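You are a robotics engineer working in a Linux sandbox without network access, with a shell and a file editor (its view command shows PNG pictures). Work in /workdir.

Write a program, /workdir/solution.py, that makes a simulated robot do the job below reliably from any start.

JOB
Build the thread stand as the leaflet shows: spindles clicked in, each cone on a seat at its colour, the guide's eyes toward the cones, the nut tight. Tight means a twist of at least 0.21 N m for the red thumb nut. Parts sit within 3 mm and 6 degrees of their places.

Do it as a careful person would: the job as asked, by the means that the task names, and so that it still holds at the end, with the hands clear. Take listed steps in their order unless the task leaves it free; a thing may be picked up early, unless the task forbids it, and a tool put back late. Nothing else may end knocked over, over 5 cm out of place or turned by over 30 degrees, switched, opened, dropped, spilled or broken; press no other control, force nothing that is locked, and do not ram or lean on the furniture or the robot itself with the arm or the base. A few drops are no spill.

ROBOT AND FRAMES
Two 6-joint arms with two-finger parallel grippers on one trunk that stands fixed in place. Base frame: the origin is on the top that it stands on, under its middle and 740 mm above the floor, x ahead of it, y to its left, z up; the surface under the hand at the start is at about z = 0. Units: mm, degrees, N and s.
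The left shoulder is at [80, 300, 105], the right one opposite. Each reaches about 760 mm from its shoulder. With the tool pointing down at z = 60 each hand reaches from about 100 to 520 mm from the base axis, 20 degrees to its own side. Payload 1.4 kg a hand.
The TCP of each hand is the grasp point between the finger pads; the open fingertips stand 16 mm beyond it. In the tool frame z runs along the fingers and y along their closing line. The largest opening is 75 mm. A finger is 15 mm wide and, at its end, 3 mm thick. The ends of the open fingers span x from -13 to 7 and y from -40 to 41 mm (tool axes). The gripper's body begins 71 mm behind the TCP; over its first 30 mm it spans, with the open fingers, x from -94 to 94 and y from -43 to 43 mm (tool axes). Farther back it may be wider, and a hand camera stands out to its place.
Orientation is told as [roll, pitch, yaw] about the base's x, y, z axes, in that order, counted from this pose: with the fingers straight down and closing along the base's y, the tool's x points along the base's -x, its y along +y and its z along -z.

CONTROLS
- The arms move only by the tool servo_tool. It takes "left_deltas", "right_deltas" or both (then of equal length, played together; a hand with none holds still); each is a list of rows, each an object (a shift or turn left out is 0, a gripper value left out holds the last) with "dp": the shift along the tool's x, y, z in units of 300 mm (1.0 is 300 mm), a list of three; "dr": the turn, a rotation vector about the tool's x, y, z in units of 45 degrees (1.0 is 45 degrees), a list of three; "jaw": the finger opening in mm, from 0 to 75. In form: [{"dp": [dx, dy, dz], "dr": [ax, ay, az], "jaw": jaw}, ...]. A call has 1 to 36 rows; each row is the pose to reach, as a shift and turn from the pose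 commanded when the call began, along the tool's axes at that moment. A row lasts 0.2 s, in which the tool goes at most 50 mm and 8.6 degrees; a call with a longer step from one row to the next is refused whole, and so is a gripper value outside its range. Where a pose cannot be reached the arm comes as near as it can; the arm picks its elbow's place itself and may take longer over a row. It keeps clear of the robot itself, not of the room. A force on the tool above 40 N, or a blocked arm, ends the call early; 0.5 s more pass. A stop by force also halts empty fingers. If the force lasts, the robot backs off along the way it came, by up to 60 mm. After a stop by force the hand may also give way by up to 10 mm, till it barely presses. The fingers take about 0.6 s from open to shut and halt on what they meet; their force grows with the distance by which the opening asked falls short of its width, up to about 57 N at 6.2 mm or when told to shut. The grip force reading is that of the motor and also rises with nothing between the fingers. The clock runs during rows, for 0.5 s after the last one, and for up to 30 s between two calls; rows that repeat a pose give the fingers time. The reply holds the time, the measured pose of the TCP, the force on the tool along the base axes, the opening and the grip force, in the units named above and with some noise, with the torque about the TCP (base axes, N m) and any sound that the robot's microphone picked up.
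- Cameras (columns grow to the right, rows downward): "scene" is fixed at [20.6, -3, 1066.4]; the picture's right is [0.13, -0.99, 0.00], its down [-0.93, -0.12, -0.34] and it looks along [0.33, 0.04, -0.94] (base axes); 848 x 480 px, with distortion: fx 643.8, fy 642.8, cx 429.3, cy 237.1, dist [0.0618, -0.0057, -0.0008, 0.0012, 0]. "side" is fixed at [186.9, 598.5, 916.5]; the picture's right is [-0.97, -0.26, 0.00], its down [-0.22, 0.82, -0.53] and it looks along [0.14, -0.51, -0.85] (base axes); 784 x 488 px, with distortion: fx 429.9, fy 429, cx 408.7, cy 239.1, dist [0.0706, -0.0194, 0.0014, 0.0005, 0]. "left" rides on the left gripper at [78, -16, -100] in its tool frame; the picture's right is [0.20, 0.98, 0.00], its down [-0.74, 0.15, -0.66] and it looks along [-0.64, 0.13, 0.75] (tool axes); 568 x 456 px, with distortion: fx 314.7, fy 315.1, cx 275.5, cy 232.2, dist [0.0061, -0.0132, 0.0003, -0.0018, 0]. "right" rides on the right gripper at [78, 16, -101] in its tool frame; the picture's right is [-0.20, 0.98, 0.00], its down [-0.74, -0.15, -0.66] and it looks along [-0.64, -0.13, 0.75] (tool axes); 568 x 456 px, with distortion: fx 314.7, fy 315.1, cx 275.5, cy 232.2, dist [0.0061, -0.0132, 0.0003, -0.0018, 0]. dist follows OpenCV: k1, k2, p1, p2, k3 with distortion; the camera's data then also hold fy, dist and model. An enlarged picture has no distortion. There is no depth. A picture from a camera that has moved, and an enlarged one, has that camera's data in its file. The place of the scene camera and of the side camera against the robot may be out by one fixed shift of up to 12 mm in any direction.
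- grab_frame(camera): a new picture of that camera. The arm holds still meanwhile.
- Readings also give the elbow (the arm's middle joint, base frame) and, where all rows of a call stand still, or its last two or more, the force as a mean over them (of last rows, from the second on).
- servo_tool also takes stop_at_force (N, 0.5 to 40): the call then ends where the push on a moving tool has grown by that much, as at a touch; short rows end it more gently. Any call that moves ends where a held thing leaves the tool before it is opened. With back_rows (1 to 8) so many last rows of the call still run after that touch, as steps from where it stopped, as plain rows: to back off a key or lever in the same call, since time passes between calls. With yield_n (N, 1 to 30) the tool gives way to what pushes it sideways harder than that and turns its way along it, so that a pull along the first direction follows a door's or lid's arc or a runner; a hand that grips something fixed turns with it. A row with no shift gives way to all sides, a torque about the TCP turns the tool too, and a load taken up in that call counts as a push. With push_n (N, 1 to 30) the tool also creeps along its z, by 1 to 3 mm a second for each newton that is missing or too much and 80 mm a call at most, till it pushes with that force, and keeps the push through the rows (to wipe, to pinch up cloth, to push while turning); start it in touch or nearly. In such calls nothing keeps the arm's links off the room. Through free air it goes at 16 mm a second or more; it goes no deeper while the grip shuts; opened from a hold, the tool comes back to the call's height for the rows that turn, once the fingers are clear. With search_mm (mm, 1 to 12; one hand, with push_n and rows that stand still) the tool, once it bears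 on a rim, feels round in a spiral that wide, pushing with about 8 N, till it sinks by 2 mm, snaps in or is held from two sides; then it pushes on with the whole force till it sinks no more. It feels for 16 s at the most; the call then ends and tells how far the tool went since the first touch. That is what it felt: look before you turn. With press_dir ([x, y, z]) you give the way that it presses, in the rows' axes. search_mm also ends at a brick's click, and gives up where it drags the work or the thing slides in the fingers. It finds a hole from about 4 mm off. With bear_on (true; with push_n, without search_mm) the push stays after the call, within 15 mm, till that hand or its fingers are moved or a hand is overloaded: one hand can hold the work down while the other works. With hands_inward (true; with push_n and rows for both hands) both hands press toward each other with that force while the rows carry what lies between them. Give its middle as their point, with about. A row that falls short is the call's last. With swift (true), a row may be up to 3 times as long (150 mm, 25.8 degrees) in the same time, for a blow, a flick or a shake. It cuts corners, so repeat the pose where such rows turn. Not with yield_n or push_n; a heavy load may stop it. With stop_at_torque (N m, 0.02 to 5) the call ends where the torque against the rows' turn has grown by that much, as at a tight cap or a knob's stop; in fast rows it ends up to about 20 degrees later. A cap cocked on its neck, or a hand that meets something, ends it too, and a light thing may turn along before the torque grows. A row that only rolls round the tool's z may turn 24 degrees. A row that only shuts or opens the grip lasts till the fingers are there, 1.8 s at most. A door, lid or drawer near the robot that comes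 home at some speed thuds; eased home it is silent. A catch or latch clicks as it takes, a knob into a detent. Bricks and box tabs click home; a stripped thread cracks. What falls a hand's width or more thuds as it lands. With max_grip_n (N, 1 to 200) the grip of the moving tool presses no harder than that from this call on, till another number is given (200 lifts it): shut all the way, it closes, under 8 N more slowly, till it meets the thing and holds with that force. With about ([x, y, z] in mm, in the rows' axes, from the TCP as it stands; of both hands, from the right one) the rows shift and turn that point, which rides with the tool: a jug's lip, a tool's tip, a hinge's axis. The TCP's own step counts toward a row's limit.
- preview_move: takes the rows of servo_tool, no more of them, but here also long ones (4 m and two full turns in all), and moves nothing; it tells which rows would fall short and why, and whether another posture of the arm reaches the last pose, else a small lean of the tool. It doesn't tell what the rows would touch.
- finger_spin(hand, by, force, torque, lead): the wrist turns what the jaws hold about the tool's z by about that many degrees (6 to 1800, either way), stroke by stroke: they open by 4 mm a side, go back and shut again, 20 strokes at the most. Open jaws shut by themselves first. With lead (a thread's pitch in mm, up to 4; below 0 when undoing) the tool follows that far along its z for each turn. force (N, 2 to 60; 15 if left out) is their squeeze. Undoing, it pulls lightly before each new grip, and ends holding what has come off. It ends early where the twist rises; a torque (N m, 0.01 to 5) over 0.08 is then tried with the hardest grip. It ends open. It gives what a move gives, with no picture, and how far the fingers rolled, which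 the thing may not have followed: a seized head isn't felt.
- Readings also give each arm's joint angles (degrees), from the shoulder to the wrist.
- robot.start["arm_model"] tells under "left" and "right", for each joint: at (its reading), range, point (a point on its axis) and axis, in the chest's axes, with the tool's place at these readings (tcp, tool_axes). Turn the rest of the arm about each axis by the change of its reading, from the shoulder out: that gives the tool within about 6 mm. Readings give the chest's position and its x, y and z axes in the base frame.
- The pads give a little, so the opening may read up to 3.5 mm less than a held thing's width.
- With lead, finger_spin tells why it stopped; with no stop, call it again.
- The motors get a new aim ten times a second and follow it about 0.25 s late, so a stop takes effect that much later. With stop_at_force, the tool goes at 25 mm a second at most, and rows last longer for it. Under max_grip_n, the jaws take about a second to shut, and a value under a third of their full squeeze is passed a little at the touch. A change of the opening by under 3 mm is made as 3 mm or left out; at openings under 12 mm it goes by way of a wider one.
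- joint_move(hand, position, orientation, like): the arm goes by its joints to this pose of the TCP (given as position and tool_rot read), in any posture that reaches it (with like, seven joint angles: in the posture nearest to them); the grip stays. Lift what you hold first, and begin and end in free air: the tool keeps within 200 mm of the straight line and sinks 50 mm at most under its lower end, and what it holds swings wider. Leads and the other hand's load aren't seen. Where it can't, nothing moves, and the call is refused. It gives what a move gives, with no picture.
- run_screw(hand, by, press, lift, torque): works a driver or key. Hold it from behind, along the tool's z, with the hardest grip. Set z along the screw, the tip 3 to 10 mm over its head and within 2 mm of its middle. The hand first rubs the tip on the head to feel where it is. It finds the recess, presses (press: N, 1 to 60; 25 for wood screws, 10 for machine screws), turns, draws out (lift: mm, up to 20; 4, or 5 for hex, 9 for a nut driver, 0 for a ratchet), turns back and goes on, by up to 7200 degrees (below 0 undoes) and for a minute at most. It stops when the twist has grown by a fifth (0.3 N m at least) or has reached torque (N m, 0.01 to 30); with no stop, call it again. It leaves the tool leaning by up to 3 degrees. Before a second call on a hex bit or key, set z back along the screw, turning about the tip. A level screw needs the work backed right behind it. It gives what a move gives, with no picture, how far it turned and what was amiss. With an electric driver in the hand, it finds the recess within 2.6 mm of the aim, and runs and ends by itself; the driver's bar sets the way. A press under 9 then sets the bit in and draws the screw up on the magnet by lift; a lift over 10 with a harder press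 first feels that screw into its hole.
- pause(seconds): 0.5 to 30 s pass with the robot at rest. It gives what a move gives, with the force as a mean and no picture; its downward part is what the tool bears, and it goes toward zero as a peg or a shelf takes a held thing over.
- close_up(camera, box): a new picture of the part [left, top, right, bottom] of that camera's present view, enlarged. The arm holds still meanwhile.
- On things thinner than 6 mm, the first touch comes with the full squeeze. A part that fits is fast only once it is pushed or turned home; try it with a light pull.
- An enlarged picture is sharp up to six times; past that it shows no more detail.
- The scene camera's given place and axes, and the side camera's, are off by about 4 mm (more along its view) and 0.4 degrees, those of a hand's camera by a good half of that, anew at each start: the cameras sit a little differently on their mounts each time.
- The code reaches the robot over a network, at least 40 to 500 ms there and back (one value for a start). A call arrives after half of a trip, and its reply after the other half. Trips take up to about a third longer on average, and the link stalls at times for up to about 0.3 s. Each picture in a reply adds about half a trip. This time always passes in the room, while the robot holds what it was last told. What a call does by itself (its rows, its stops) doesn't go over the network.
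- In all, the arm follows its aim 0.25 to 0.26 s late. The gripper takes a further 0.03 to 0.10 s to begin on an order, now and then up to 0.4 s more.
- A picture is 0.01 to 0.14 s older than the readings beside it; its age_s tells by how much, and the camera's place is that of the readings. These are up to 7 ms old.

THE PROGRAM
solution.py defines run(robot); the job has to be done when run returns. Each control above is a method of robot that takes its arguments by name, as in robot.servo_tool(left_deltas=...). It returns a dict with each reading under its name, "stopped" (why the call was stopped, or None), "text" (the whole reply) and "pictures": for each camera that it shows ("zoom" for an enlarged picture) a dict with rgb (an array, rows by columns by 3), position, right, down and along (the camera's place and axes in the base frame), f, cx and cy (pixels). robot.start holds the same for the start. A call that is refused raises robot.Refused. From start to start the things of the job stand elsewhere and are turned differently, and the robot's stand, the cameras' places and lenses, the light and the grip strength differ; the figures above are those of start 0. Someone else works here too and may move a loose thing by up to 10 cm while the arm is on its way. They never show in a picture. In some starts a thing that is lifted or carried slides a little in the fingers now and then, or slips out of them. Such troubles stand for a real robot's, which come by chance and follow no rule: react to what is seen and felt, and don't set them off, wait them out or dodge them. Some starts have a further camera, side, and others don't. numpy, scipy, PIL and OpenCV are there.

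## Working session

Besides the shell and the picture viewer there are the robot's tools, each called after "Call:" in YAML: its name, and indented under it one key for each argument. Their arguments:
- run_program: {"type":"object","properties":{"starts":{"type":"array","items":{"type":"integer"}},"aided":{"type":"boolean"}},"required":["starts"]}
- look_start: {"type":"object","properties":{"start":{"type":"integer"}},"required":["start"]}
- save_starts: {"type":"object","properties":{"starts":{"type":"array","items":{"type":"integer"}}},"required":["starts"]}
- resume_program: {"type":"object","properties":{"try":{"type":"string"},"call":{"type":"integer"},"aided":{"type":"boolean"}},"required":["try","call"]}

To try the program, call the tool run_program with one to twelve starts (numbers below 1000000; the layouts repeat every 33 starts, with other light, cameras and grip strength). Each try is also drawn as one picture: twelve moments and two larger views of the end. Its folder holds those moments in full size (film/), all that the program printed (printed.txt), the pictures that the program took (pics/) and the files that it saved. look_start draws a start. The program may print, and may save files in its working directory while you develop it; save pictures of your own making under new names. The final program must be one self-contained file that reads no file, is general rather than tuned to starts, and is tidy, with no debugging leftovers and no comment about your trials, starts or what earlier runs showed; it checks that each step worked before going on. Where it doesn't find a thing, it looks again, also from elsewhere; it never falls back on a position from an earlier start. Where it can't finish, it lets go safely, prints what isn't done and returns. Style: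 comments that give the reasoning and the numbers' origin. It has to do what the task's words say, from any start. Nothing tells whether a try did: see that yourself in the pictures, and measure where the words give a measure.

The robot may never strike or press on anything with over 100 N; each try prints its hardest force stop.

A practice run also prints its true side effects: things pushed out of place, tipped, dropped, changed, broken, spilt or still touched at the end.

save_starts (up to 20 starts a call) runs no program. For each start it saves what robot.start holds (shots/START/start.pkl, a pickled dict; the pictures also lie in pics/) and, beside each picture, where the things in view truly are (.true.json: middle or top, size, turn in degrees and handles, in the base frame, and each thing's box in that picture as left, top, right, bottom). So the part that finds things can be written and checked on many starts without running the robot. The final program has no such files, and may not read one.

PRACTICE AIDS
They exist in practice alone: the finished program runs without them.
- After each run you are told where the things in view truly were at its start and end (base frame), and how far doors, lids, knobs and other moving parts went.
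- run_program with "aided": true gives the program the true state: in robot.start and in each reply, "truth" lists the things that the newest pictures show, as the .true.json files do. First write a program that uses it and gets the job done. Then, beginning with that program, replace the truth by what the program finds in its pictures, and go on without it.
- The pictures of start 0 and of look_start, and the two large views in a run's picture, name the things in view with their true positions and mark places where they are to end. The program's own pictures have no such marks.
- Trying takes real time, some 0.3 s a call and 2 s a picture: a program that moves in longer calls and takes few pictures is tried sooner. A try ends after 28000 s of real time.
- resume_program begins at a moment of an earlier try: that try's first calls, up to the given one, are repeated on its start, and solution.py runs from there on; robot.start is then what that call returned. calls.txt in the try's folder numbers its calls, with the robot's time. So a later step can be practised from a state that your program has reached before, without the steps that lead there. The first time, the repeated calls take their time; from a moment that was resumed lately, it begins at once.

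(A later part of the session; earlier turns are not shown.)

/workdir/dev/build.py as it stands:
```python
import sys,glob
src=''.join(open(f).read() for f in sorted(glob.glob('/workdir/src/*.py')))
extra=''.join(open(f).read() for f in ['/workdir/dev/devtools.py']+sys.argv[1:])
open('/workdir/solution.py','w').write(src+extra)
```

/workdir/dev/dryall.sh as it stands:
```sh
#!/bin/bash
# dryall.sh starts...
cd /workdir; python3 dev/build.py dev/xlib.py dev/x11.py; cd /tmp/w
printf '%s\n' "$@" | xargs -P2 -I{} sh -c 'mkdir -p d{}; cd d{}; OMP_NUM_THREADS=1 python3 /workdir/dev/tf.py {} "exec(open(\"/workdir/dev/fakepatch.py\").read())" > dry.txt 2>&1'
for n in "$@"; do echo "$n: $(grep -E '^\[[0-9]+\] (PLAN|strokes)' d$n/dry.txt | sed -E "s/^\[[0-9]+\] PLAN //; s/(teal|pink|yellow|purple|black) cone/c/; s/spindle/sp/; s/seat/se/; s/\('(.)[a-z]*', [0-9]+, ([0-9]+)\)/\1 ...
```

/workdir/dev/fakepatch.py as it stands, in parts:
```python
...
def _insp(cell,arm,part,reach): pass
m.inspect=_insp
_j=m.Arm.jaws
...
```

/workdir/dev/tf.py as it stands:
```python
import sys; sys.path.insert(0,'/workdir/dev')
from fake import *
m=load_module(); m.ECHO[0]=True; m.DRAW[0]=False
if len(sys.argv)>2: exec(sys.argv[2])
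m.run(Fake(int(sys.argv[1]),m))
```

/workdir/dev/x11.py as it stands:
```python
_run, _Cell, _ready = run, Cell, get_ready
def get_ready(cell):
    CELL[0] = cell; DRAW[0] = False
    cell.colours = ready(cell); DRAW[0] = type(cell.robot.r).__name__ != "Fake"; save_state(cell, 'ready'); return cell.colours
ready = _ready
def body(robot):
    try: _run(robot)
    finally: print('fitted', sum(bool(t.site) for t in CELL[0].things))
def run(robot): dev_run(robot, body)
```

```bash
cd /workdir; sed -i 's/^def _insp.*/m.sight_offered=lambda *a:None/; s/^m.inspect=_insp/m.sight_standing=lambda cell,arm,part,drift,reach:drift/' dev/fakepatch.py; time bash dev/dryall.sh 22 0 1 2 3 4 11 13 2>&1 | cut -c1-520
```

```text
22: sp 1.0 r10|sp 1.0 r20|sp 4.8 r50|sp 0.9 r20|sp 0.7 r20|se 1.8 r10|se 1.7 r10|se 1.7 r10|se 1.8 r10|se 3.9 r40|c 0.1 r25|c 0.3 r25|c 1.4 r35|c 0.0 r25|c 0.0 r25|mast 3.2 r40|relay bar 14.7 inf  None|bar 14.7 l15, r90|nut 2.1 r32|strokes r 280.0 355.0|turn bar 6 np.float64(1.5), np.float64(1.6), np.float64(1.8)| fitted 18 calls 726 clock 1125 real 95 cpu 89 
0: stage nut inf 2.1  300. -540.|sp 0.7 r10|sp 1.6 r30|sp 0.5 r10|sp 0.8 r20|sp 5.0 r60|se 1.9 r10|se 2.6 l30|se 1.7 r10|se 2.4 r20|se 2.2 r20|c 0.9 l35|c 0.0 l25|c 0.0 l25|c 0.0 l25|c 0.0 l25|mast 0.9 r30|bar 4.4 l41|nut 1.8 r32|strokes r 87.5 177.5|turn bar 6 np.float64(2.0), np.float64(2.2), np.float64(2.9)| fitted 18 calls 705 clock 1104 real 106 cpu 99 
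1: sp 0.7 r10|sp 0.6 r10|sp 0.5 r10|sp 0.5 r10|sp 5.1 r50|se 1.8 r10|se 1.7 r10|se 1.7 r10|se 1.8 r10|se 3.3 r30|c 0.7 l35|c 0.0 l25|c 0.0 l25|c 0.0 l25|c 0.1 l25|mast 0.1 r20|bar 2.4 l25|nut 1.5 l26|strokes l 322.5 412.5|turn bar 6 np.float64(1.0), np.float64(1.2), np.float64(1.3)| fitted 18 calls 719 clock 1085 real 88 cpu 85 
2: sp 1.5 r30|sp 0.8 r20|sp 5.2 r50|sp 0.7 r10|sp 0.6 r20|se 2.6 r30|se 2.2 r20|se 1.7 r10|se 3.0 r0|se 1.8 r10|c 0.3 r35|c 1.0 l45|c 0.0 r25|c 0.0 r25|c 0.0 l25|mast 0.9 r30|relay bar 10.2 4.3 'left' 360. 180.|bar 2.2 r35|nut 1.6 r26|strokes r 342.5 432.5|turn bar 6 np.float64(1.4), np.float64(1.6), np.float64(1.7)| fitted 18 calls 727 clock 1115 real 117 cpu 110 
3: sp 0.8 r10|sp 0.9 r20|sp 4.9 r50|sp 0.8 r20|sp 0.7 r20|se 1.8 r10|se 1.7 r10|se 1.7 r10|se 1.7 r10|se 1.9 r10|c 2.7 r55|c 0.1 r25|c 0.2 r25|c 0.3 l35|c 0.0 l25|mast 2.2 r40|bar 3.4 l41|nut 3.0 r38|strokes r 260.0 345.0|turn bar 6 np.float64(1.1), np.float64(1.4), np.float64(1.5)| fitted 18 calls 723 clock 1125 real 72 cpu 69 
4: sp 0.5 r10|sp 0.5 r10|sp 5.3 r50|sp 0.8 r20|sp 0.6 r20|se 1.8 r10|se 1.7 r10|se 2.1 r20|se 1.7 r10|se 4.5 r15|c 0.1 r25|c 0.5 l35|c 0.9 l15|c 0.0 r25|c 0.0 l25|mast 0.9 r30|relay bar 11.0 7.8 'left' 180.  60.|bar 3.9 r41|nut 3.2 r32|strokes r 80.0 170.0|turn bar 6 np.float64(2.3), np.float64(2.5), np.float64(3.3)| fitted 18 calls 735 clock 1150 real 147 cpu 141 
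11: sp 0.8 r20|sp 0.8 r20|sp 4.8 r50|sp 0.8 r20|sp 0.7 r20|se 1.7 r10|se 1.7 r10|se 1.7 r10|se 1.7 r10|se 2.1 r20|c 2.3 r35|c 0.0 r25|c 0.2 r25|c 0.2 r25|c 0.0 l25|mast 1.6 r40|relay bar 9.1 inf  None|bar 9.1 l10, r90|nut 5.5 r26|strokes r 240.0 330.0|turn bar 6 np.float64(1.1), np.float64(1.4), np.float64(1.5)| fitted 18 calls 742 clock 1168 real 89 cpu 85 
13: sp 0.5 r10|sp 0.5 r10|sp 5.2 r50|sp 0.7 r10|sp 0.6 r20|se 1.9 r10|se 1.7 r10|se 1.7 r10|se 1.8 r10|se 1.7 r10|c 2.5 l45|c 0.3 l35|c 0.1 l25|c 0.0 l25|c 0.4 l25|mast 0.7 r30|relay bar 9.9 5.3 'left' 360. 150.|bar 2.1 l35|nut 1.9 l43|strokes l 120.0 210.0|turn bar 6 np.float64(1.1), np.float64(1.2), np.float64(1.3)| fitted 18 calls 715 clock 1103 real 133 cpu 130 
real	8m0.601s
user	13m18.268s
sys	0m16.157s
```

```bash
cd /workdir; python3 dev/build.py dev/xlib.py dev/x11.py; python3 -m pyflakes solution.py 2>/dev/null | head; ls runs | tail -3; rm -rf /tmp/w/src_036; cp -r src /tmp/w/src_036
```

```text
034_start55
034_start75
035_start55
```

Call:
run_program:
  starts: [88,66,68,70,77,79]

```text
start 88: the program ran to its end; ended at 1763 s after 803 calls; force stops 0; side effects: none; picture: runs/036_start88/film.png
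truly, at the start (base frame, mm): thread stand base middle [247.0, -226.0, 20.0], turned 72.0 degrees; grey cone seat middle [229.0, -471.0, 17.0], turned -23.0 degrees; teal thread cone middle [160.0, 166.0, 50.0], turned -113.0 degrees; grey cone seat middle [317.0, -481.0, 17.0], turned 101.0 degrees; pink thread cone middle [416.0, 14.0, 50.0], turned 32.0 degrees; grey cone seat middle [168.0, -594.0, 17.0], turned -75.0 degrees; yellow thread cone middle [85.0, -74.0, 50.0], turned 134.0 degrees; grey cone seat middle [421.0, -335.0, 17.0], turned -10.0 degrees; purple thread cone middle [303.0, 54.0, 50.0], turned 95.0 degrees; grey cone seat middle [430.0, -581.0, 17.0], turned 11.0 degrees; black thread cone middle [257.0, 139.0, 50.0], turned 67.0 degrees; square mast middle [485.0, -615.0, 104.0], turned -90.0 degrees; thread guide bar middle [552.0, 78.0, 23.0], turned -83.0 degrees; steel spindle middle [485.0, -405.0, 57.0], turned 90.0 degrees; steel spindle middle [485.0, -447.0, 57.0], turned 90.0 degrees; steel spindle middle [485.0, -489.0, 57.0], turned 90.0 degrees
truly, at the end (base frame, mm): thread stand base middle [247.0, -226.0, 20.0], turned 72.0 degrees; grey cone seat middle [267.0, -233.0, 38.0], turned 34.0 degrees; teal thread cone middle [223.0, -368.0, 75.0], turned -177.0 degrees; grey cone seat middle [245.0, -301.0, 38.0], turned 113.0 degrees; pink thread cone middle [244.0, -302.0, 75.0], turned -23.0 degrees; grey cone seat middle [290.0, -165.0, 38.0], turned 14.0 degrees; yellow thread cone middle [266.0, -233.0, 75.0], turned 51.0 degrees; grey cone seat middle [223.0, -369.0, 38.0], turned -57.0 degrees; purple thread cone middle [289.0, -165.0, 75.0], turned 70.0 degrees; grey cone seat middle [313.0, -96.0, 38.0],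 turned -173.0 degrees; black thread cone middle [313.0, -95.0, 75.0], turned 42.0 degrees; square mast middle [209.0, -213.0, 103.0], turned -19.0 degrees; thread guide bar middle [221.0, -218.0, 177.0], turned 71.0 degrees; steel spindle middle [223.0, -370.0, 55.0], turned 41.0 degrees; steel spindle middle [246.0, -301.0, 55.0], turned 72.0 degrees; steel spindle middle [268.0, -233.0, 55.0], turned 102.0 degrees
Trouble: the mast sits 14 mm too high.
The thread stand is built.
fitted 18
calls 803 clock 1763 real 2243 cpu 240

start 66: the program ran to its end; ended at 1698 s after 762 calls; force stops 0; side effects: none; picture: runs/036_start66/film.png
truly, at the start (base frame, mm): thread stand base middle [357.0, 2.0, 20.0], turned -89.0 degrees; grey cone seat middle [178.0, -227.0, 17.0], turned 94.0 degrees; teal thread cone middle [331.0, 472.0, 50.0], turned -114.0 degrees; grey cone seat middle [260.0, -235.0, 17.0], turned -137.0 degrees; pink thread cone middle [358.0, 299.0, 50.0], turned -67.0 degrees; grey cone seat middle [232.0, -405.0, 17.0], turned 169.0 degrees; yellow thread cone middle [191.0, 31.0, 50.0], turned 11.0 degrees; grey cone seat middle [435.0, -250.0, 17.0], turned 90.0 degrees; purple thread cone middle [332.0, 385.0, 50.0], turned 79.0 degrees; grey cone seat middle [328.0, -360.0, 17.0], turned 111.0 degrees; black thread cone middle [240.0, 336.0, 50.0], turned -149.0 degrees; square mast middle [485.0, -415.0, 104.0], turned -90.0 degrees; thread guide bar middle [487.0, 250.0, 20.0], turned -90.0 degrees; steel spindle middle [485.0, -205.0, 57.0], turned 90.0 degrees; steel spindle middle [485.0, -247.0, 57.0], turned 90.0 degrees; steel spindle middle [485.0, -289.0, 57.0], turned 90.0 degrees
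truly, at the end (base frame, mm): thread stand base middle [357.0, 2.0, 20.0], turned -89.0 degrees; grey cone seat middle [335.0, 2.0, 38.0], turned 113.0 degrees; teal thread cone middle [330.0, 147.0, 75.0], turned 178.0 degrees; grey cone seat middle [331.0, 146.0, 38.0], turned -103.0 degrees; pink thread cone middle [332.0, 75.0, 75.0], turned -118.0 degrees; grey cone seat middle [333.0, 74.0, 38.0], turned -72.0 degrees; yellow thread cone middle [334.0, 2.0, 75.0], turned 22.0 degrees; grey cone seat middle [336.0, -70.0, 38.0], turned 120.0 degrees; purple thread cone middle [335.0, -70.0, 75.0], turned 3.0 degrees; grey cone seat middle [338.0, -142.0, 38.0], turned 157.0 degrees; black thread cone middle [338.0, -142.0, 75.0], turned 111.0 degrees; square mast middle [397.0, 3.0, 103.0], turned -90.0 degrees; thread guide bar middle [385.0, 3.0, 177.0], turned -89.0 degrees; steel spindle middle [339.0, -143.0, 55.0], turned 136.0 degrees; steel spindle middle [332.0, 145.0, 55.0], turned 151.0 degrees; steel spindle middle [337.0, -71.0, 55.0], turned 136.0 degrees
The thread stand is built.
fitted 18
calls 762 clock 1698 real 2067 cpu 215

start 68: the program ran to its end; ended at 2706 s after 1306 calls; force stops 0; side effects: none; picture: runs/036_start68/film.png
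truly, at the start (base frame, mm): thread stand base middle [375.0, -68.0, 20.0], turned 12.0 degrees; grey cone seat middle [371.0, -221.0, 17.0], turned 24.0 degrees; teal thread cone middle [306.0, 426.0, 50.0], turned -95.0 degrees; grey cone seat middle [181.0, -297.0, 17.0], turned -113.0 degrees; pink thread cone middle [328.0, 149.0, 50.0], turned -110.0 degrees; grey cone seat middle [271.0, -591.0, 17.0], turned -60.0 degrees; yellow thread cone middle [163.0, 129.0, 50.0], turned -162.0 degrees; grey cone seat middle [349.0, -331.0, 17.0], turned 63.0 degrees; purple thread cone middle [314.0, 324.0, 50.0], turned -64.0 degrees; grey cone seat middle [265.0, -386.0, 17.0], turned 90.0 degrees; black thread cone middle [243.0, 121.0, 50.0], turned 78.0 degrees; square mast middle [485.0, -515.0, 104.0], turned -90.0 degrees; thread guide bar middle [572.0, 198.0, 9.0], turned -5.0 degrees; steel spindle middle [485.0, -305.0, 57.0], turned 90.0 degrees; steel spindle middle [485.0, -347.0, 57.0], turned 90.0 degrees; steel spindle middle [485.0, -389.0, 57.0], turned 90.0 degrees
truly, at the end (base frame, mm): thread stand base middle [375.0, -68.0, 20.0], turned 12.0 degrees; grey cone seat middle [520.0, -60.0, 38.0], turned 47.0 degrees; teal thread cone middle [237.0, -118.0, 75.0], turned 172.0 degrees; grey cone seat middle [238.0, -118.0, 38.0], turned 4.0 degrees; pink thread cone middle [306.0, -105.0, 75.0], turned -128.0 degrees; grey cone seat middle [308.0, -104.0, 38.0], turned 15.0 degrees; yellow thread cone middle [378.0, -89.0, 75.0], turned 153.0 degrees; grey cone seat middle [449.0, -74.0, 38.0], turned 107.0 degrees; purple thread cone middle [449.0, -73.0, 75.0], turned -136.0 degrees; grey cone seat middle [379.0, -89.0, 38.0], turned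 128.0 degrees; black thread cone middle [519.0, -60.0, 75.0], turned 27.0 degrees; square mast middle [384.0, 18.0, 22.0], turned 108.0 degrees; thread guide bar middle [279.0, 82.0, 19.0], turned 0.0 degrees; steel spindle middle [520.0, -60.0, 55.0], turned 133.0 degrees; steel spindle middle [450.0, -75.0, 55.0], turned 132.0 degrees; steel spindle middle [309.0, -104.0, 55.0], turned 147.0 degrees
Trouble: the seat is not where it was.
Trouble: the base is not where it was.
Trouble: the base is not where it was.
Trouble: the base is not where it was.
Trouble: the base is not where it was.
Trouble: the base is not where it was.
Trouble: the base is not where it was.
Trouble: the base is not where it was.
Trouble: the base is not where it was.
Trouble: the base is not where it was.
Giving up, as the base is not where it was. Not done: bar, nut.
fitted 16
calls 1306 clock 2706 real 2982 cpu 443

start 70: the program ran to its end; ended at 2037 s after 905 calls; force stops 0; side effects: none; picture: runs/036_start70/film.png
truly, at the start (base frame, mm): thread stand base middle [375.0, -68.0, 20.0], turned -91.0 degrees; grey cone seat middle [151.0, -259.0, 17.0], turned 98.0 degrees; teal thread cone middle [185.0, 323.0, 50.0], turned -20.0 degrees; grey cone seat middle [229.0, -356.0, 17.0], turned 98.0 degrees; pink thread cone middle [408.0, 197.0, 50.0], turned -79.0 degrees; grey cone seat middle [271.0, -599.0, 17.0], turned -3.0 degrees; yellow thread cone middle [246.0, -51.0, 50.0], turned 101.0 degrees; grey cone seat middle [365.0, -328.0, 17.0], turned -3.0 degrees; purple thread cone middle [312.0, 334.0, 50.0], turned -152.0 degrees; grey cone seat middle [397.0, -425.0, 17.0], turned -70.0 degrees; black thread cone middle [144.0, 187.0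, 50.0], turned -172.0 degrees; square mast middle [485.0, -515.0, 104.0], turned -90.0 degrees; thread guide bar middle [533.0, 23.0, 19.0], turned 92.0 degrees; steel spindle middle [485.0, -305.0, 57.0], turned 90.0 degrees; steel spindle middle [485.0, -347.0, 57.0], turned 90.0 degrees; steel spindle middle [485.0, -389.0, 57.0], turned 90.0 degrees
truly, at the end (base frame, mm): thread stand base middle [375.0, -68.0, 20.0], turned -91.0 degrees; grey cone seat middle [354.0, 4.0, 38.0], turned -116.0 degrees; teal thread cone middle [356.0, 78.0, 75.0], turned -92.0 degrees; grey cone seat middle [356.0, 76.0, 38.0], turned -172.0 degrees; pink thread cone middle [354.0, 6.0, 75.0], turned -109.0 degrees; grey cone seat middle [353.0, -68.0, 38.0], turned 71.0 degrees; yellow thread cone middle [353.0, -68.0, 75.0], turned 121.0 degrees; grey cone seat middle [352.0, -140.0, 38.0], turned 13.0 degrees; purple thread cone middle [351.0, -138.0, 75.0], turned 121.0 degrees; grey cone seat middle [350.0, -212.0, 38.0], turned -55.0 degrees; black thread cone middle [349.0, -211.0, 75.0], turned 111.0 degrees; square mast middle [415.0, -69.0, 103.0], turned -93.0 degrees; thread guide bar middle [402.0, -69.0, 177.0], turned -92.0 degrees; steel spindle middle [350.0, -212.0, 55.0], turned 119.0 degrees; steel spindle middle [352.0, -140.0, 55.0], turned 134.0 degrees; steel spindle middle [356.0, 76.0, 55.0], turned 164.0 degrees
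Trouble: the seat sits 5 mm too high.
Trouble: the base is not where it was.
The thread stand is built.
fitted 18
calls 905 clock 2036 real 2468 cpu 274

start 77: the program ran to its end; ended at 1885 s after 890 calls; force stops 0; side effects: none; picture: runs/036_start77/film.png
truly, at the start (base frame, mm): thread stand base middle [370.0, -170.0, 20.0], turned 101.0 degrees; grey cone seat middle [308.0, -429.0, 17.0], turned 117.0 degrees; teal thread cone middle [86.0, 169.0, 50.0], turned 60.0 degrees; grey cone seat middle [196.0, -539.0, 17.0], turned 117.0 degrees; pink thread cone middle [381.0, 94.0, 50.0], turned 157.0 degrees; grey cone seat middle [297.0, -679.0, 17.0], turned 87.0 degrees; yellow thread cone middle [206.0, -13.0, 50.0], turned -21.0 degrees; grey cone seat middle [411.0, -469.0, 17.0], turned -147.0 degrees; purple thread cone middle [296.0, 116.0, 50.0], turned 114.0 degrees; grey cone seat middle [324.0, -527.0, 17.0], turned 109.0 degrees; black thread cone middle [118.0, -24.0, 50.0], turned -74.0 degrees; square mast middle [485.0, -615.0, 104.0], turned -90.0 degrees; thread guide bar middle [368.0, 269.0, 6.0], turned 1.0 degrees; steel spindle middle [485.0, -405.0, 57.0], turned 90.0 degrees; steel spindle middle [485.0, -447.0, 57.0], turned 90.0 degrees; steel spindle middle [485.0, -489.0, 57.0], turned 90.0 degrees
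truly, at the end (base frame, mm): thread stand base middle [370.0, -170.0, 20.0], turned 101.0 degrees; grey cone seat middle [404.0, -236.0, 38.0], turned 157.0 degrees; teal thread cone middle [419.0, -307.0, 75.0], turned -60.0 degrees; grey cone seat middle [377.0, -95.0, 38.0], turned -142.0 degrees; pink thread cone middle [404.0, -235.0, 75.0], turned 100.0 degrees; grey cone seat middle [364.0, -24.0, 38.0], turned -173.0 degrees; yellow thread cone middle [390.0, -166.0, 75.0], turned -75.0 degrees; grey cone seat middle [419.0, -307.0, 38.0], turned -132.0 degrees; purple thread cone middle [376.0, -96.0, 75.0], turned 106.0 degrees; grey cone seat middle [391.0, -166.0, 38.0], turned 165.0 degrees; black thread cone middle [363.0, -22.0, 75.0], turned -29.0 degrees; square mast middle [331.0, -177.0, 103.0], turned -80.0 degrees; thread guide bar middle [344.0, -175.0, 177.0], turned 100.0 degrees; steel spindle middle [418.0, -307.0, 55.0], turned 100.0 degrees; steel spindle middle [405.0, -236.0, 55.0], turned 116.0 degrees; steel spindle middle [391.0, -166.0, 55.0], turned 131.0 degrees
Trouble: the base is not where it was.
The thread stand is built.
fitted 18
calls 890 clock 1885 real 2565 cpu 245

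start 79: the program ran to its end; ended at 1704 s after 758 calls; force stops 0; side effects: none; picture: runs/036_start79/film.png
truly, at the start (base frame, mm): thread stand base middle [270.0, -78.0, 20.0], turned 129.0 degrees; grey cone seat middle [190.0, -373.0, 17.0], turned -73.0 degrees; teal thread cone middle [246.0, 366.0, 50.0], turned -151.0 degrees; grey cone seat middle [276.0, -340.0, 17.0], turned 113.0 degrees; pink thread cone middle [378.0, 152.0, 50.0], turned 95.0 degrees; grey cone seat middle [285.0, -635.0, 17.0], turned 94.0 degrees; yellow thread cone middle [191.0, 160.0, 50.0], turned 7.0 degrees; grey cone seat middle [546.0, -261.0, 17.0], turned -45.0 degrees; purple thread cone middle [389.0, 240.0, 50.0], turned 110.0 degrees; grey cone seat middle [414.0, -423.0, 17.0], turned 66.0 degrees; black thread cone middle [221.0, 243.0, 50.0], turned -160.0 degrees; square mast middle [485.0, -515.0, 104.0], turned -90.0 degrees; thread guide bar middle [487.0, 150.0, 20.0], turned -90.0 degrees; steel spindle middle [485.0, -305.0, 57.0], turned 90.0 degrees; steel spindle middle [485.0, -347.0, 57.0], turned 90.0 degrees; steel spindle middle [485.0, -389.0, 57.0], turned 90.0 degrees
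truly, at the end (base frame, mm): thread stand base middle [270.0, -78.0, 20.0], turned 129.0 degrees; grey cone seat middle [197.0, 49.0, 38.0], turned 67.0 degrees; teal thread cone middle [377.0, -177.0, 75.0], turned 126.0 degrees; grey cone seat middle [241.0, -7.0, 38.0], turned -180.0 degrees; pink thread cone middle [331.0, -118.0, 75.0], turned 62.0 degrees; grey cone seat middle [286.0, -64.0, 38.0], turned -151.0 degrees; yellow thread cone middle [286.0, -65.0, 75.0], turned -31.0 degrees; grey cone seat middle [377.0, -177.0, 38.0], turned -18.0 degrees; purple thread cone middle [241.0, -6.0, 75.0], turned 57.0 degrees; grey cone seat middle [332.0, -119.0, 38.0], turned 104.0 degrees; black thread cone middle [196.0, 50.0, 75.0], turned 126.0 degrees; square mast middle [239.0, -103.0, 103.0], turned -52.0 degrees; thread guide bar middle [248.0, -95.0, 177.0], turned 128.0 degrees; steel spindle middle [377.0, -176.0, 55.0], turned 129.0 degrees; steel spindle middle [332.0, -120.0, 55.0], turned 144.0 degrees; steel spindle middle [287.0, -64.0, 55.0], turned 144.0 degrees
The thread stand is built.
fitted 18
calls 758 clock 1704 real 2017 cpu 232
```

```bash
cd /workdir; for s in 88 68 70 77; do echo "== $s"; grep -E "TROUBLE|REFOUND|PLAN (bar|mast|nut|relay)" runs/036_start$s/notes.txt | cut -c1-150; done
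```

```text
== 88
[482] PLAN mast 3.59 [('right', 14, 40)]
[511] TROUBLE the mast sits 14 mm too high Traceback (most recent call last):
[511] PLAN mast 1.63 [('right', 14, 20)]
[547] PLAN relay bar 11.62 12.35 ['left', 'right'] [360. 150.]
[547] PLAN bar 11.62 [('left', 12, 90), ('right', 20, 35)]
[618] PLAN nut 1.77 [('right', 30, 38)]
== 68
[275] TROUBLE the seat is not where it was , line 2637, in fit_part
[298] REFOUND <seat [ 430.7 -240.1    0.5] lean 0.1 yaw 0.0 sup 0.90/266> [ 59.63 -19.06   0.48] ov_029.jpg
[541] PLAN mast 0.91 [('right', 14, 30)]
[585] PLAN bar 8.42 [('left', 20, 25), ('right', 12, 90)]
[612] TROUBLE the base is not where it was  eyes, spun, site.depth, 5, 1.5)
[668] REFOUND <base [374.7 -66.7   0.8] lean 0.0 yaw 11.9 sup 0.39/1764> [0.26 0.71 0.76] ov_081.jpg
[668] PLAN bar 6.25 [('right', 12, 90)]
[675] TROUBLE the base is not where it was  eyes, spun, site.depth, 5, 1.5)
[804] REFOUND <base [374.5 -66.8   0.5] lean 0.0 yaw 12.0 sup 0.40/1185> [-0.21 -0.11 -0.32] ov_084.jpg
[804] PLAN bar 7.51 [('right', 12, 90)]
[811] TROUBLE the base is not where it was  eyes, spun, site.depth, 5, 1.5)
[927] REFOUND <base [374.  -67.    0.5] lean 0.0 yaw 12.0 sup 0.40/861> [-0.57 -0.19  0.04] ov_087.jpg
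[927] PLAN bar 8.14 [('right', 12, 90)]
[934] TROUBLE the base is not where it was  eyes, spun, site.depth, 5, 1.5)
[1058] REFOUND <base [374.6 -67.    0.3] lean 0.0 yaw 11.9 sup 0.42/1269> [ 0.61 -0.01 -0.25] ov_090.jpg
[1058] PLAN bar 6.22 [('right', 12, 90), ('left', 12, 90)]
[1078] TROUBLE the base is not where it was  eyes, spun, site.depth, 5, 1.5)
[1120] REFOUND <base [374.4 -67.2   0. ] lean 0.0 yaw 11.9 sup 0.44/1025> [-0.16 -0.19 -0.28] ov_095.jpg
[1120] PLAN bar 8.19 [('left', 12, 90)]
[1127] TROUBLE the base is not where it was  eyes, spun, site.depth, 5, 1.5)
[1171] REFOUND <base [374.5 -67.1   0.4] lean 0.0 yaw 12.0 sup 0.51/1653> [0.11 0.11 0.43] ov_098.jpg
[1171] PLAN bar 8.46 [('left', 12, 90)]
[1178] TROUBLE the base is not where it was  eyes, spun, site.depth, 5, 1.5)
[1221] REFOUND <base [374.5 -67.8   0.3] lean 0.0 yaw 11.9 sup 0.47/1372> [-0.01 -0.7  -0.19] ov_101.jpg
[1221] PLAN bar 8.44 [('left', 12, 90)]
[1228] TROUBLE the base is not where it was  eyes, spun, site.depth, 5, 1.5)
[1272] REFOUND <base [374.7 -67.3   0.6] lean 0.0 yaw 12.0 sup 0.54/1647> [0.19 0.53 0.3 ] ov_104.jpg
[1272] PLAN bar 5.51 [('left', 12, 90), ('right', 20, 35)]
[1294] TROUBLE the base is not where it was  eyes, spun, site.depth, 5, 1.5)
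== 70
[388] TROUBLE the seat sits 5 mm too high Traceback (most recent call last):
[538] PLAN mast 0.99 [('right', 14, 30)]
[577] PLAN relay bar 12.18 inf [] None
[577] PLAN bar 12.18 [('left', 20, 25), ('right', 12, 90)]
[620] TROUBLE the base is not where it was  eyes, spun, site.depth, 5, 1.5)
[669] REFOUND <base [376.  -67.5   0.4] lean 0.0 yaw -91.0 sup 0.45/1945> [-0.21  0.21  0.42] ov_084.jpg
[669] PLAN bar 5.95 [('right', 12, 90)]
[755] PLAN nut 2.71 [('right', 30, 32)]
== 77
[515] PLAN mast 1.60 [('right', 14, 40)]
[565] PLAN relay bar 9.93 inf [] None
[565] PLAN bar 9.93 [('left', 20, 10), ('right', 12, 90)]
[613] TROUBLE the base is not where it was  eyes, spun, site.depth, 5, 1.5)
[683] REFOUND <base [ 370.  -170.3    0.4] lean 0.0 yaw 100.8 sup 0.45/2864> [0.26 0.06 0.44] ov_081.jpg
[683] PLAN bar 5.02 [('right', 12, 90)]
[737] PLAN nut 5.39 [('right', 30, 26)]
```

View /workdir/runs/036_start68/film.png

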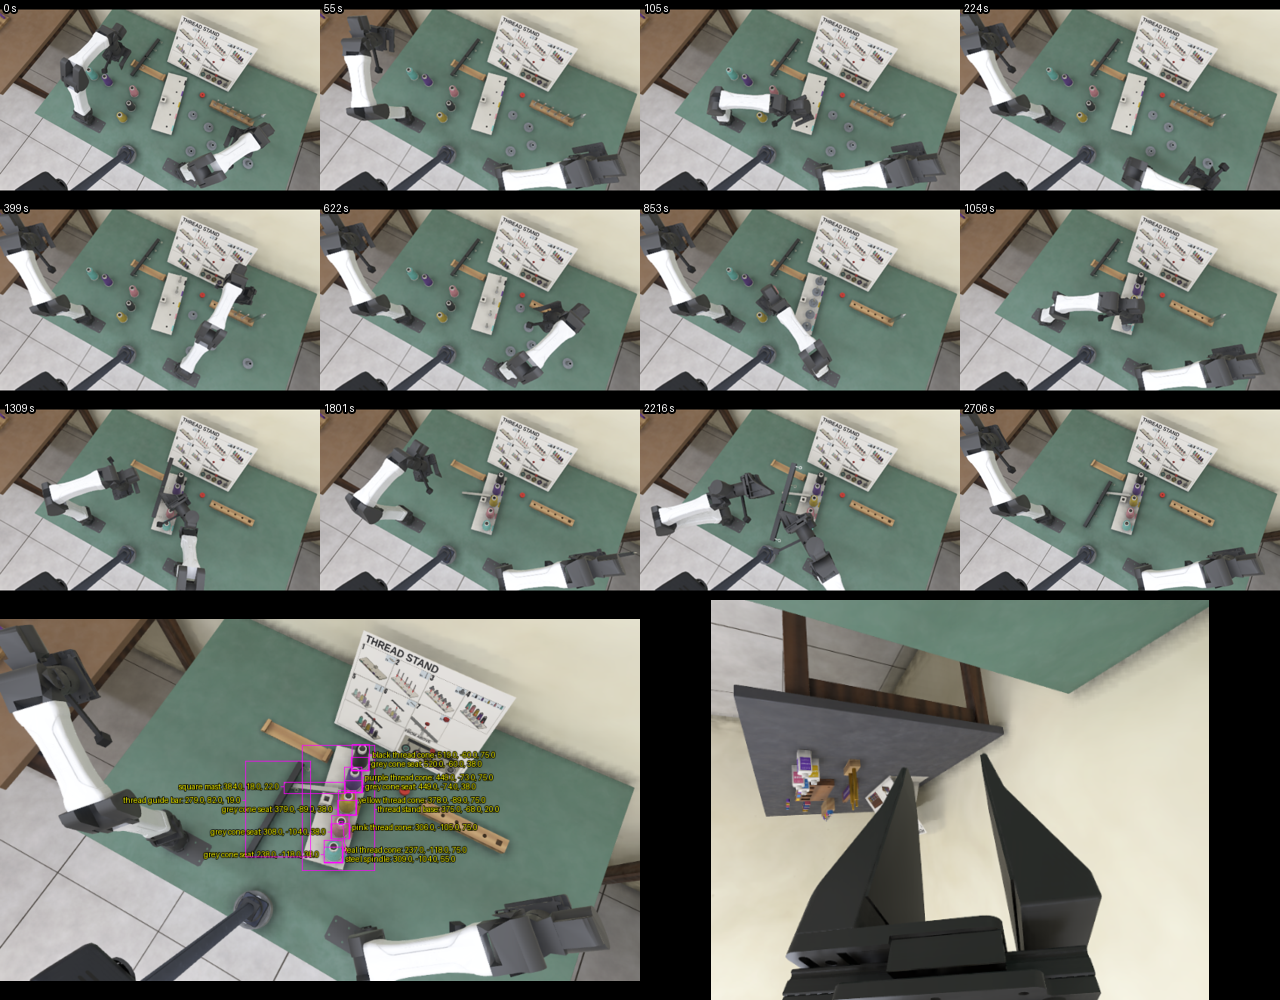

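```bash
cd /workdir; awk -F'[][]' '$2>=541 && $2<=676' runs/036_start68/notes.txt | grep -v "^ " | grep -v likely | sed -E 's/ +/ /g' | cut -c1-260 | head -50; for s in 70 77; do grep -B6 -m1 "TROUBLE the base" runs/036_start$s/notes.txt | sed -E 's/ +/ /g' | cut -c1-260; done
```

```text
[541] measure <teal cone [ 237.1 -118. 25.6] lean 0.2 yaw 12.1 sup 0.92/217> <base [374. -67.3 0.5] lean 0.0 yaw 12.1 sup 1.00/65> rot[-0.11 -0.17 0. ] mm[-0.7 0.87 -0.04] ov_069.jpg
[541] STATE teal cone clock 1084
[541] PLAN mast 0.91 [('right', 14, 30)]
[545] inspect <mast [ 487.4 -516.2 7. ] lean 0.0 yaw -89.8 sup 0.84/146> rot[0. 0. 0.09] mm[ 0.01 0. -0.01] rot[0.09 0.1 0.15] mm[-1.31 1.12 -1.08] 146 ov_070.jpg
[547] inspect <mast [ 487.4 -516.2 7. ] lean 0.0 yaw -89.9 sup 0.80/150> rot[ 0. -0.02 -0.11] mm[-0.02 0.01 0.02] rot[0.14 0.08 0.12] mm[-1.53 1.52 -1.02] 150 ov_071.jpg
[551] at grip rot[ 0.07 -0.25 0.15] mm[ 0.42 -0.68 -0.18]
[552] shut 13.30 53.0 rot[ 0.15 -0.31 0.21] mm[ 0.62 -0.4 -0.08]
[553] lifted 13.30 [-5.4 4.1 -4.7]
[559] work <mast [361.2 -30.4 50.4] lean 0.7 yaw -77.8 sup 0.97/139> <base [374.2 -68.1 0.2] lean 0.0 yaw 11.9 sup 1.00/99> rot[-0.11 -0.17 -0.22] mm[-0.24 -0.08 0.21] rot[-0.04 0.01 -0.05] mm[-0.23 -0.68 0.17] ov_072.jpg
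[567] lined up rot[ 0.03 -0.06 0.3 ] mm[-0.33 0.23 1.36]
[569] work <mast [366. -28.6 40.9] lean 0.6 yaw -77.8 sup 0.86/93> <base [374.3 -67.9 1.2] lean 0.1 yaw 11.9 sup 0.94/76> rot[ 0.09 -0.51 -0. ] mm[ 0.36 0.15 -4.68] rot[-0.11 0.1 -0.09] mm[-0.23 -0.46 1.1 ] ov_073.jpg
[576] lined up rot[ 0.07 0.07 -0.21] mm[ 0.16 0.13 -0.09]
[577] enter [-2.62 -3.32 -5.3 ] [3.3 2.1 2.8]
[578] lower [-2.08 -3.6 27.3 ] [ 1.2 1.2 11.2]
[579] down rot[-0.22 -0.18 0.49] mm[-2.34 -3.68 27.46] [-3.5 -2.7 2.4]
[583] measure <mast [367. -31.4 9.6] lean 0.9 yaw 13.7 sup 0.54/95> <base [375.4 -67.9 0.2] lean 0.0 yaw 12.0 sup 0.93/37> rot[ 0.26 -0.86 1.73] mm[-0.09 -2.65 2.86] ov_074.jpg
[585] STATE mast clock 1160
[585] PLAN bar 8.42 [('left', 20, 25), ('right', 12, 90)]
[588] inspect <bar [572.4 211.9 3.2] lean 1.3 yaw -4.3 sup 0.53/111> rot[-0.07 -0. -0.01] mm[ 0.02 0. -0.01] rot[-0.39 -0.1 0.08] mm[ 0.83 -0.57 -0.42] 0 ov_075.jpg
[590] inspect <bar [572.3 211.9 3.2] lean 1.3 yaw -4.3 sup 0.76/149> rot[-0.17 0.07 0.02] mm[-0.05 -0.02 -0.01] rot[-0.5 -0.03 0.02] mm[ 0.45 -0.23 -0.45] 148 ov_076.jpg
[592] at grip rot[-0.01 -0.08 0.1 ] mm[0.7 0.27 0.61]
[593] shut 19.00 53.2 rot[0.01 0.01 0.07] mm[0.43 0.29 0.42]
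[594] lifted 19.00 [-6.2 1.3 -2.5]
[597] offered <bar [441.9 -22.1 402.9] lean 73.2 yaw -0.1 sup 0.86/187> rot[-0.29 0.52 -0.17] mm[-2.73 -2.25 -4.09] ov_077.jpg
[599] offered <bar [442.1 -21.4 402.5] lean 73.2 yaw 0.2 sup 0.85/157> rot[-0.2 0.27 -0.13] mm[ 0.32 0.64 -0.3 ] ov_078.jpg
[601] at grip rot[-0.28 0.27 -0.16] mm[ 0.53 0.32 -0.06]
[602] shut 11.20 52.8 rot[-0.47 0.16 -0.19] mm[ 0.89 0.57 -0.51]
[610] work <bar [366.6 -25.9 238.9] lean 4.2 yaw 11.6 sup 0.75/180> <mast [367.1 -28.6 11.4] lean 0.6 yaw 12.5 sup 0.20/44> rot[ 0.4 0.09 -1.03] mm[3.97 1.35 0.61] rot[0.5 0.33 0.51] mm[ 0.92 -0.33 1.94] ov_079.jpg
[612] work <bar [366.9 -25.6 239. ] lean 4.3 yaw 11.7 sup 0.76/201> <mast [366.4 -28.1 9.6] lean 0.2 yaw 12.0 sup 0.22/55> rot[ 0.49 -0.01 -0.95] mm[4.34 1.62 0.72] rot[0.15 0.16 0.05] mm[0.2 0.23 0.16] ov_080.jpg
[612] TROUBLE the base is not where it was eyes, spun, site.depth, 5, 1.5)
[668] candidate <base [374.7 -66.7 0.8] lean 0.0 yaw 11.9 sup 0.39/1764> 0.36 0.43
[668] candidate <base [373. -59.2 0.6] lean 0.0 yaw -168.1 sup 0.23/1041> 0.36 0.32
[668] candidate <base [ 198.6 -104.1 0.2] lean 0.0 yaw 11.9 sup 0.15/595> 0.20 0.25
[668] candidate <base [ 184.9 -109.2 0. ] lean 0.0 yaw -164.0 sup 0.10/368> 0.20 0.19
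[668] candidate <base [565.1 -26.5 0.4] lean 0.0 yaw 12.0 sup 0.22/617> 0.20 0.30
[668] candidate <base [545.7 -22.6 0.2] lean 0.0 yaw -168.0 sup 0.16/493> 0.20 0.25
[668] REFOUND <base [374.7 -66.7 0.8] lean 0.0 yaw 11.9 sup 0.39/1764> [0.26 0.71 0.76] ov_081.jpg
[668] PLAN bar 6.25 [('right', 12, 90)]
[673] work <bar [372.1 -29.2 205.2] lean 2.1 yaw 10.8 sup 0.80/253> <mast [365.5 -28.4 7.4] lean 0.1 yaw 12.6 sup 0.16/30> rot[-0.26 0.24 -0.85] mm[ 4.3 1.74 -0.45] rot[-0.06 0.12 0.64] mm[-0.97 -0.78 0.07] ov_082.jpg
[675] work <bar [372. -29.4 205.6] lean 2.0 yaw 10.7 sup 0.85/290> <mast [368.7 -25.9 7.3] lean 1.2 yaw 12.4 sup 0.19/39> rot[-0.09 0.25 -0.93] mm[ 4.2 1.47 -0.11] rot[-0.86 0.87 0.44] mm[ 2.19 1.73 -0.01] ov_083.jpg
[675] TROUBLE the base is not where it was eyes, spun, site.depth, 5, 1.5)
[676] lifted 11.20 [ 0.3 -1.1 -3.7]
[602] at grip rot[ 0.58 -0.63 0.22] mm[-0.64 -0.67 2.71]
[603] shut 11.40 52.1 rot[ 0.33 -0.82 0.42] mm[-1.08 -0.02 2.91]
[612] work <bar [415.4 -67.8 200.4] lean 2.9 yaw -91.5 sup 0.81/242> <mast [415.6 -68.3 5.2] lean 0.3 yaw -91.0 sup 0.96/22> rot[-0.34 0.31 -0.26] mm[ 0.14 -0.51 -0.46] rot[-0.11 -0.25 0.03] mm[-0.66 0.21 -0.14] ov_081.jpg
[616] lined up rot[-0.11 0.19 -0.02] mm[-0.17 0.09 -0.96]
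[618] work <bar [413.7 -69.3 201.6] lean 0.6 yaw -91.1 sup 0.85/254> <mast [416.1 -68.5 5.3] lean 0.0 yaw -91.1 sup 0.10/1> rot[ 0.06 -0.53 -0.01] mm[-0.95 -1.48 0.37] rot[-0. -0.05 0.01] mm[-0.07 0. -0. ] ov_082.jpg
[620] work <bar [414. -67.2 201.5] lean 0.1 yaw -91.0 sup 0.78/233> <mast [416.1 -68.5 5.3] lean 0.1 yaw -91.1 sup 0.29/5> rot[0.18 0.1 0.07] mm[-0.63 0.69 0.31] rot[ 0.04 -0.12 -0.05] mm[-0.16 -0.06 0.02] ov_083.jpg
[620] TROUBLE the base is not where it was eyes, spun, site.depth, 5, 1.5)
[588] at grip rot[-0.18 0.47 -0.01] mm[ 0.11 -0.11 -2.81]
[589] shut 11.40 58.1 rot[0.6 0.99 0.14] mm[ 0.4 -0.72 -0.43]
[599] work <bar [ 324.9 -178. 208.8] lean 0.7 yaw 103.7 sup 0.88/290> <mast [ 330. -177.4 5.8] lean 0.4 yaw 101.0 sup 1.00/105> rot[-0.29 0.05 2.86] mm[-3.17 0.1 -0.68] rot[0.21 0.3 0.3 ] mm[-0.48 0.4 0.82] ov_078.jpg
[609] lined up [ 0.74 1. -0. -20.19 7.35 -11.12]
[611] work <bar [ 313.7 -169. 193.2] lean 72.1 yaw 71.3 sup 0.79/80> <mast [ 328.5 -177.6 4.9] lean 1.3 yaw 100.6 sup 0.38/27> rot[ 0.47 -0.12 -0.66] mm[3.04 1.62 1.45] rot[-0.44 -1.25 -0.08] mm[-1.94 0.18 -0.14] ov_079.jpg
[613] work <bar [ 313.9 -167.7 194.5] lean 72.2 yaw 71.6 sup 0.70/93> <mast [ 328.9 -176.3 5. ] lean 0.8 yaw 100.3 sup 0.40/38> rot[ 0.81 -0.17 -0.3 ] mm[3.26 2.92 2.79] rot[-0.29 -0.71 -0.4 ] mm[-1.58 1.54 -0.02] ov_080.jpg
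[613] TROUBLE the base is not where it was eyes, spun, site.depth, 5, 1.5)
```

```bash
cd /workdir/runs; python3 - <<'EOF'
import cv2,numpy as np
fs=['036_start68/ov_072.jpg','036_start68/ov_073.jpg','036_start68/ov_074.jpg','036_start70/ov_081.jpg','036_start70/ov_082.jpg','036_start77/ov_078.jpg','036_start77/ov_079.jpg']
ims=[cv2.imread(f) for f in fs]; print([i.shape for i in ims])
rows=[np.hstack([ims[0],ims[1]]),np.hstack([ims[3],ims[4]]),np.hstack([ims[5],ims[6]])]
W=max(r.shape[1] for r in rows); rows=[np.pad(r,((0,0),(0,W-r.shape[1]),(0,0))) for r in rows]
cv2.imwrite('../dev/m1.png',cv2.resize(np.vstack(rows),None,fx=.72,fy=.72,interpolation=cv2.INTER_AREA)); cv2.imwrite('../dev/m2.png',ims[2])
EOF
```

```text
[(453, 1140, 3), (453, 1140, 3), (453, 570, 3), (453, 1140, 3), (453, 1140, 3), (453, 1140, 3), (453, 1140, 3)]
```

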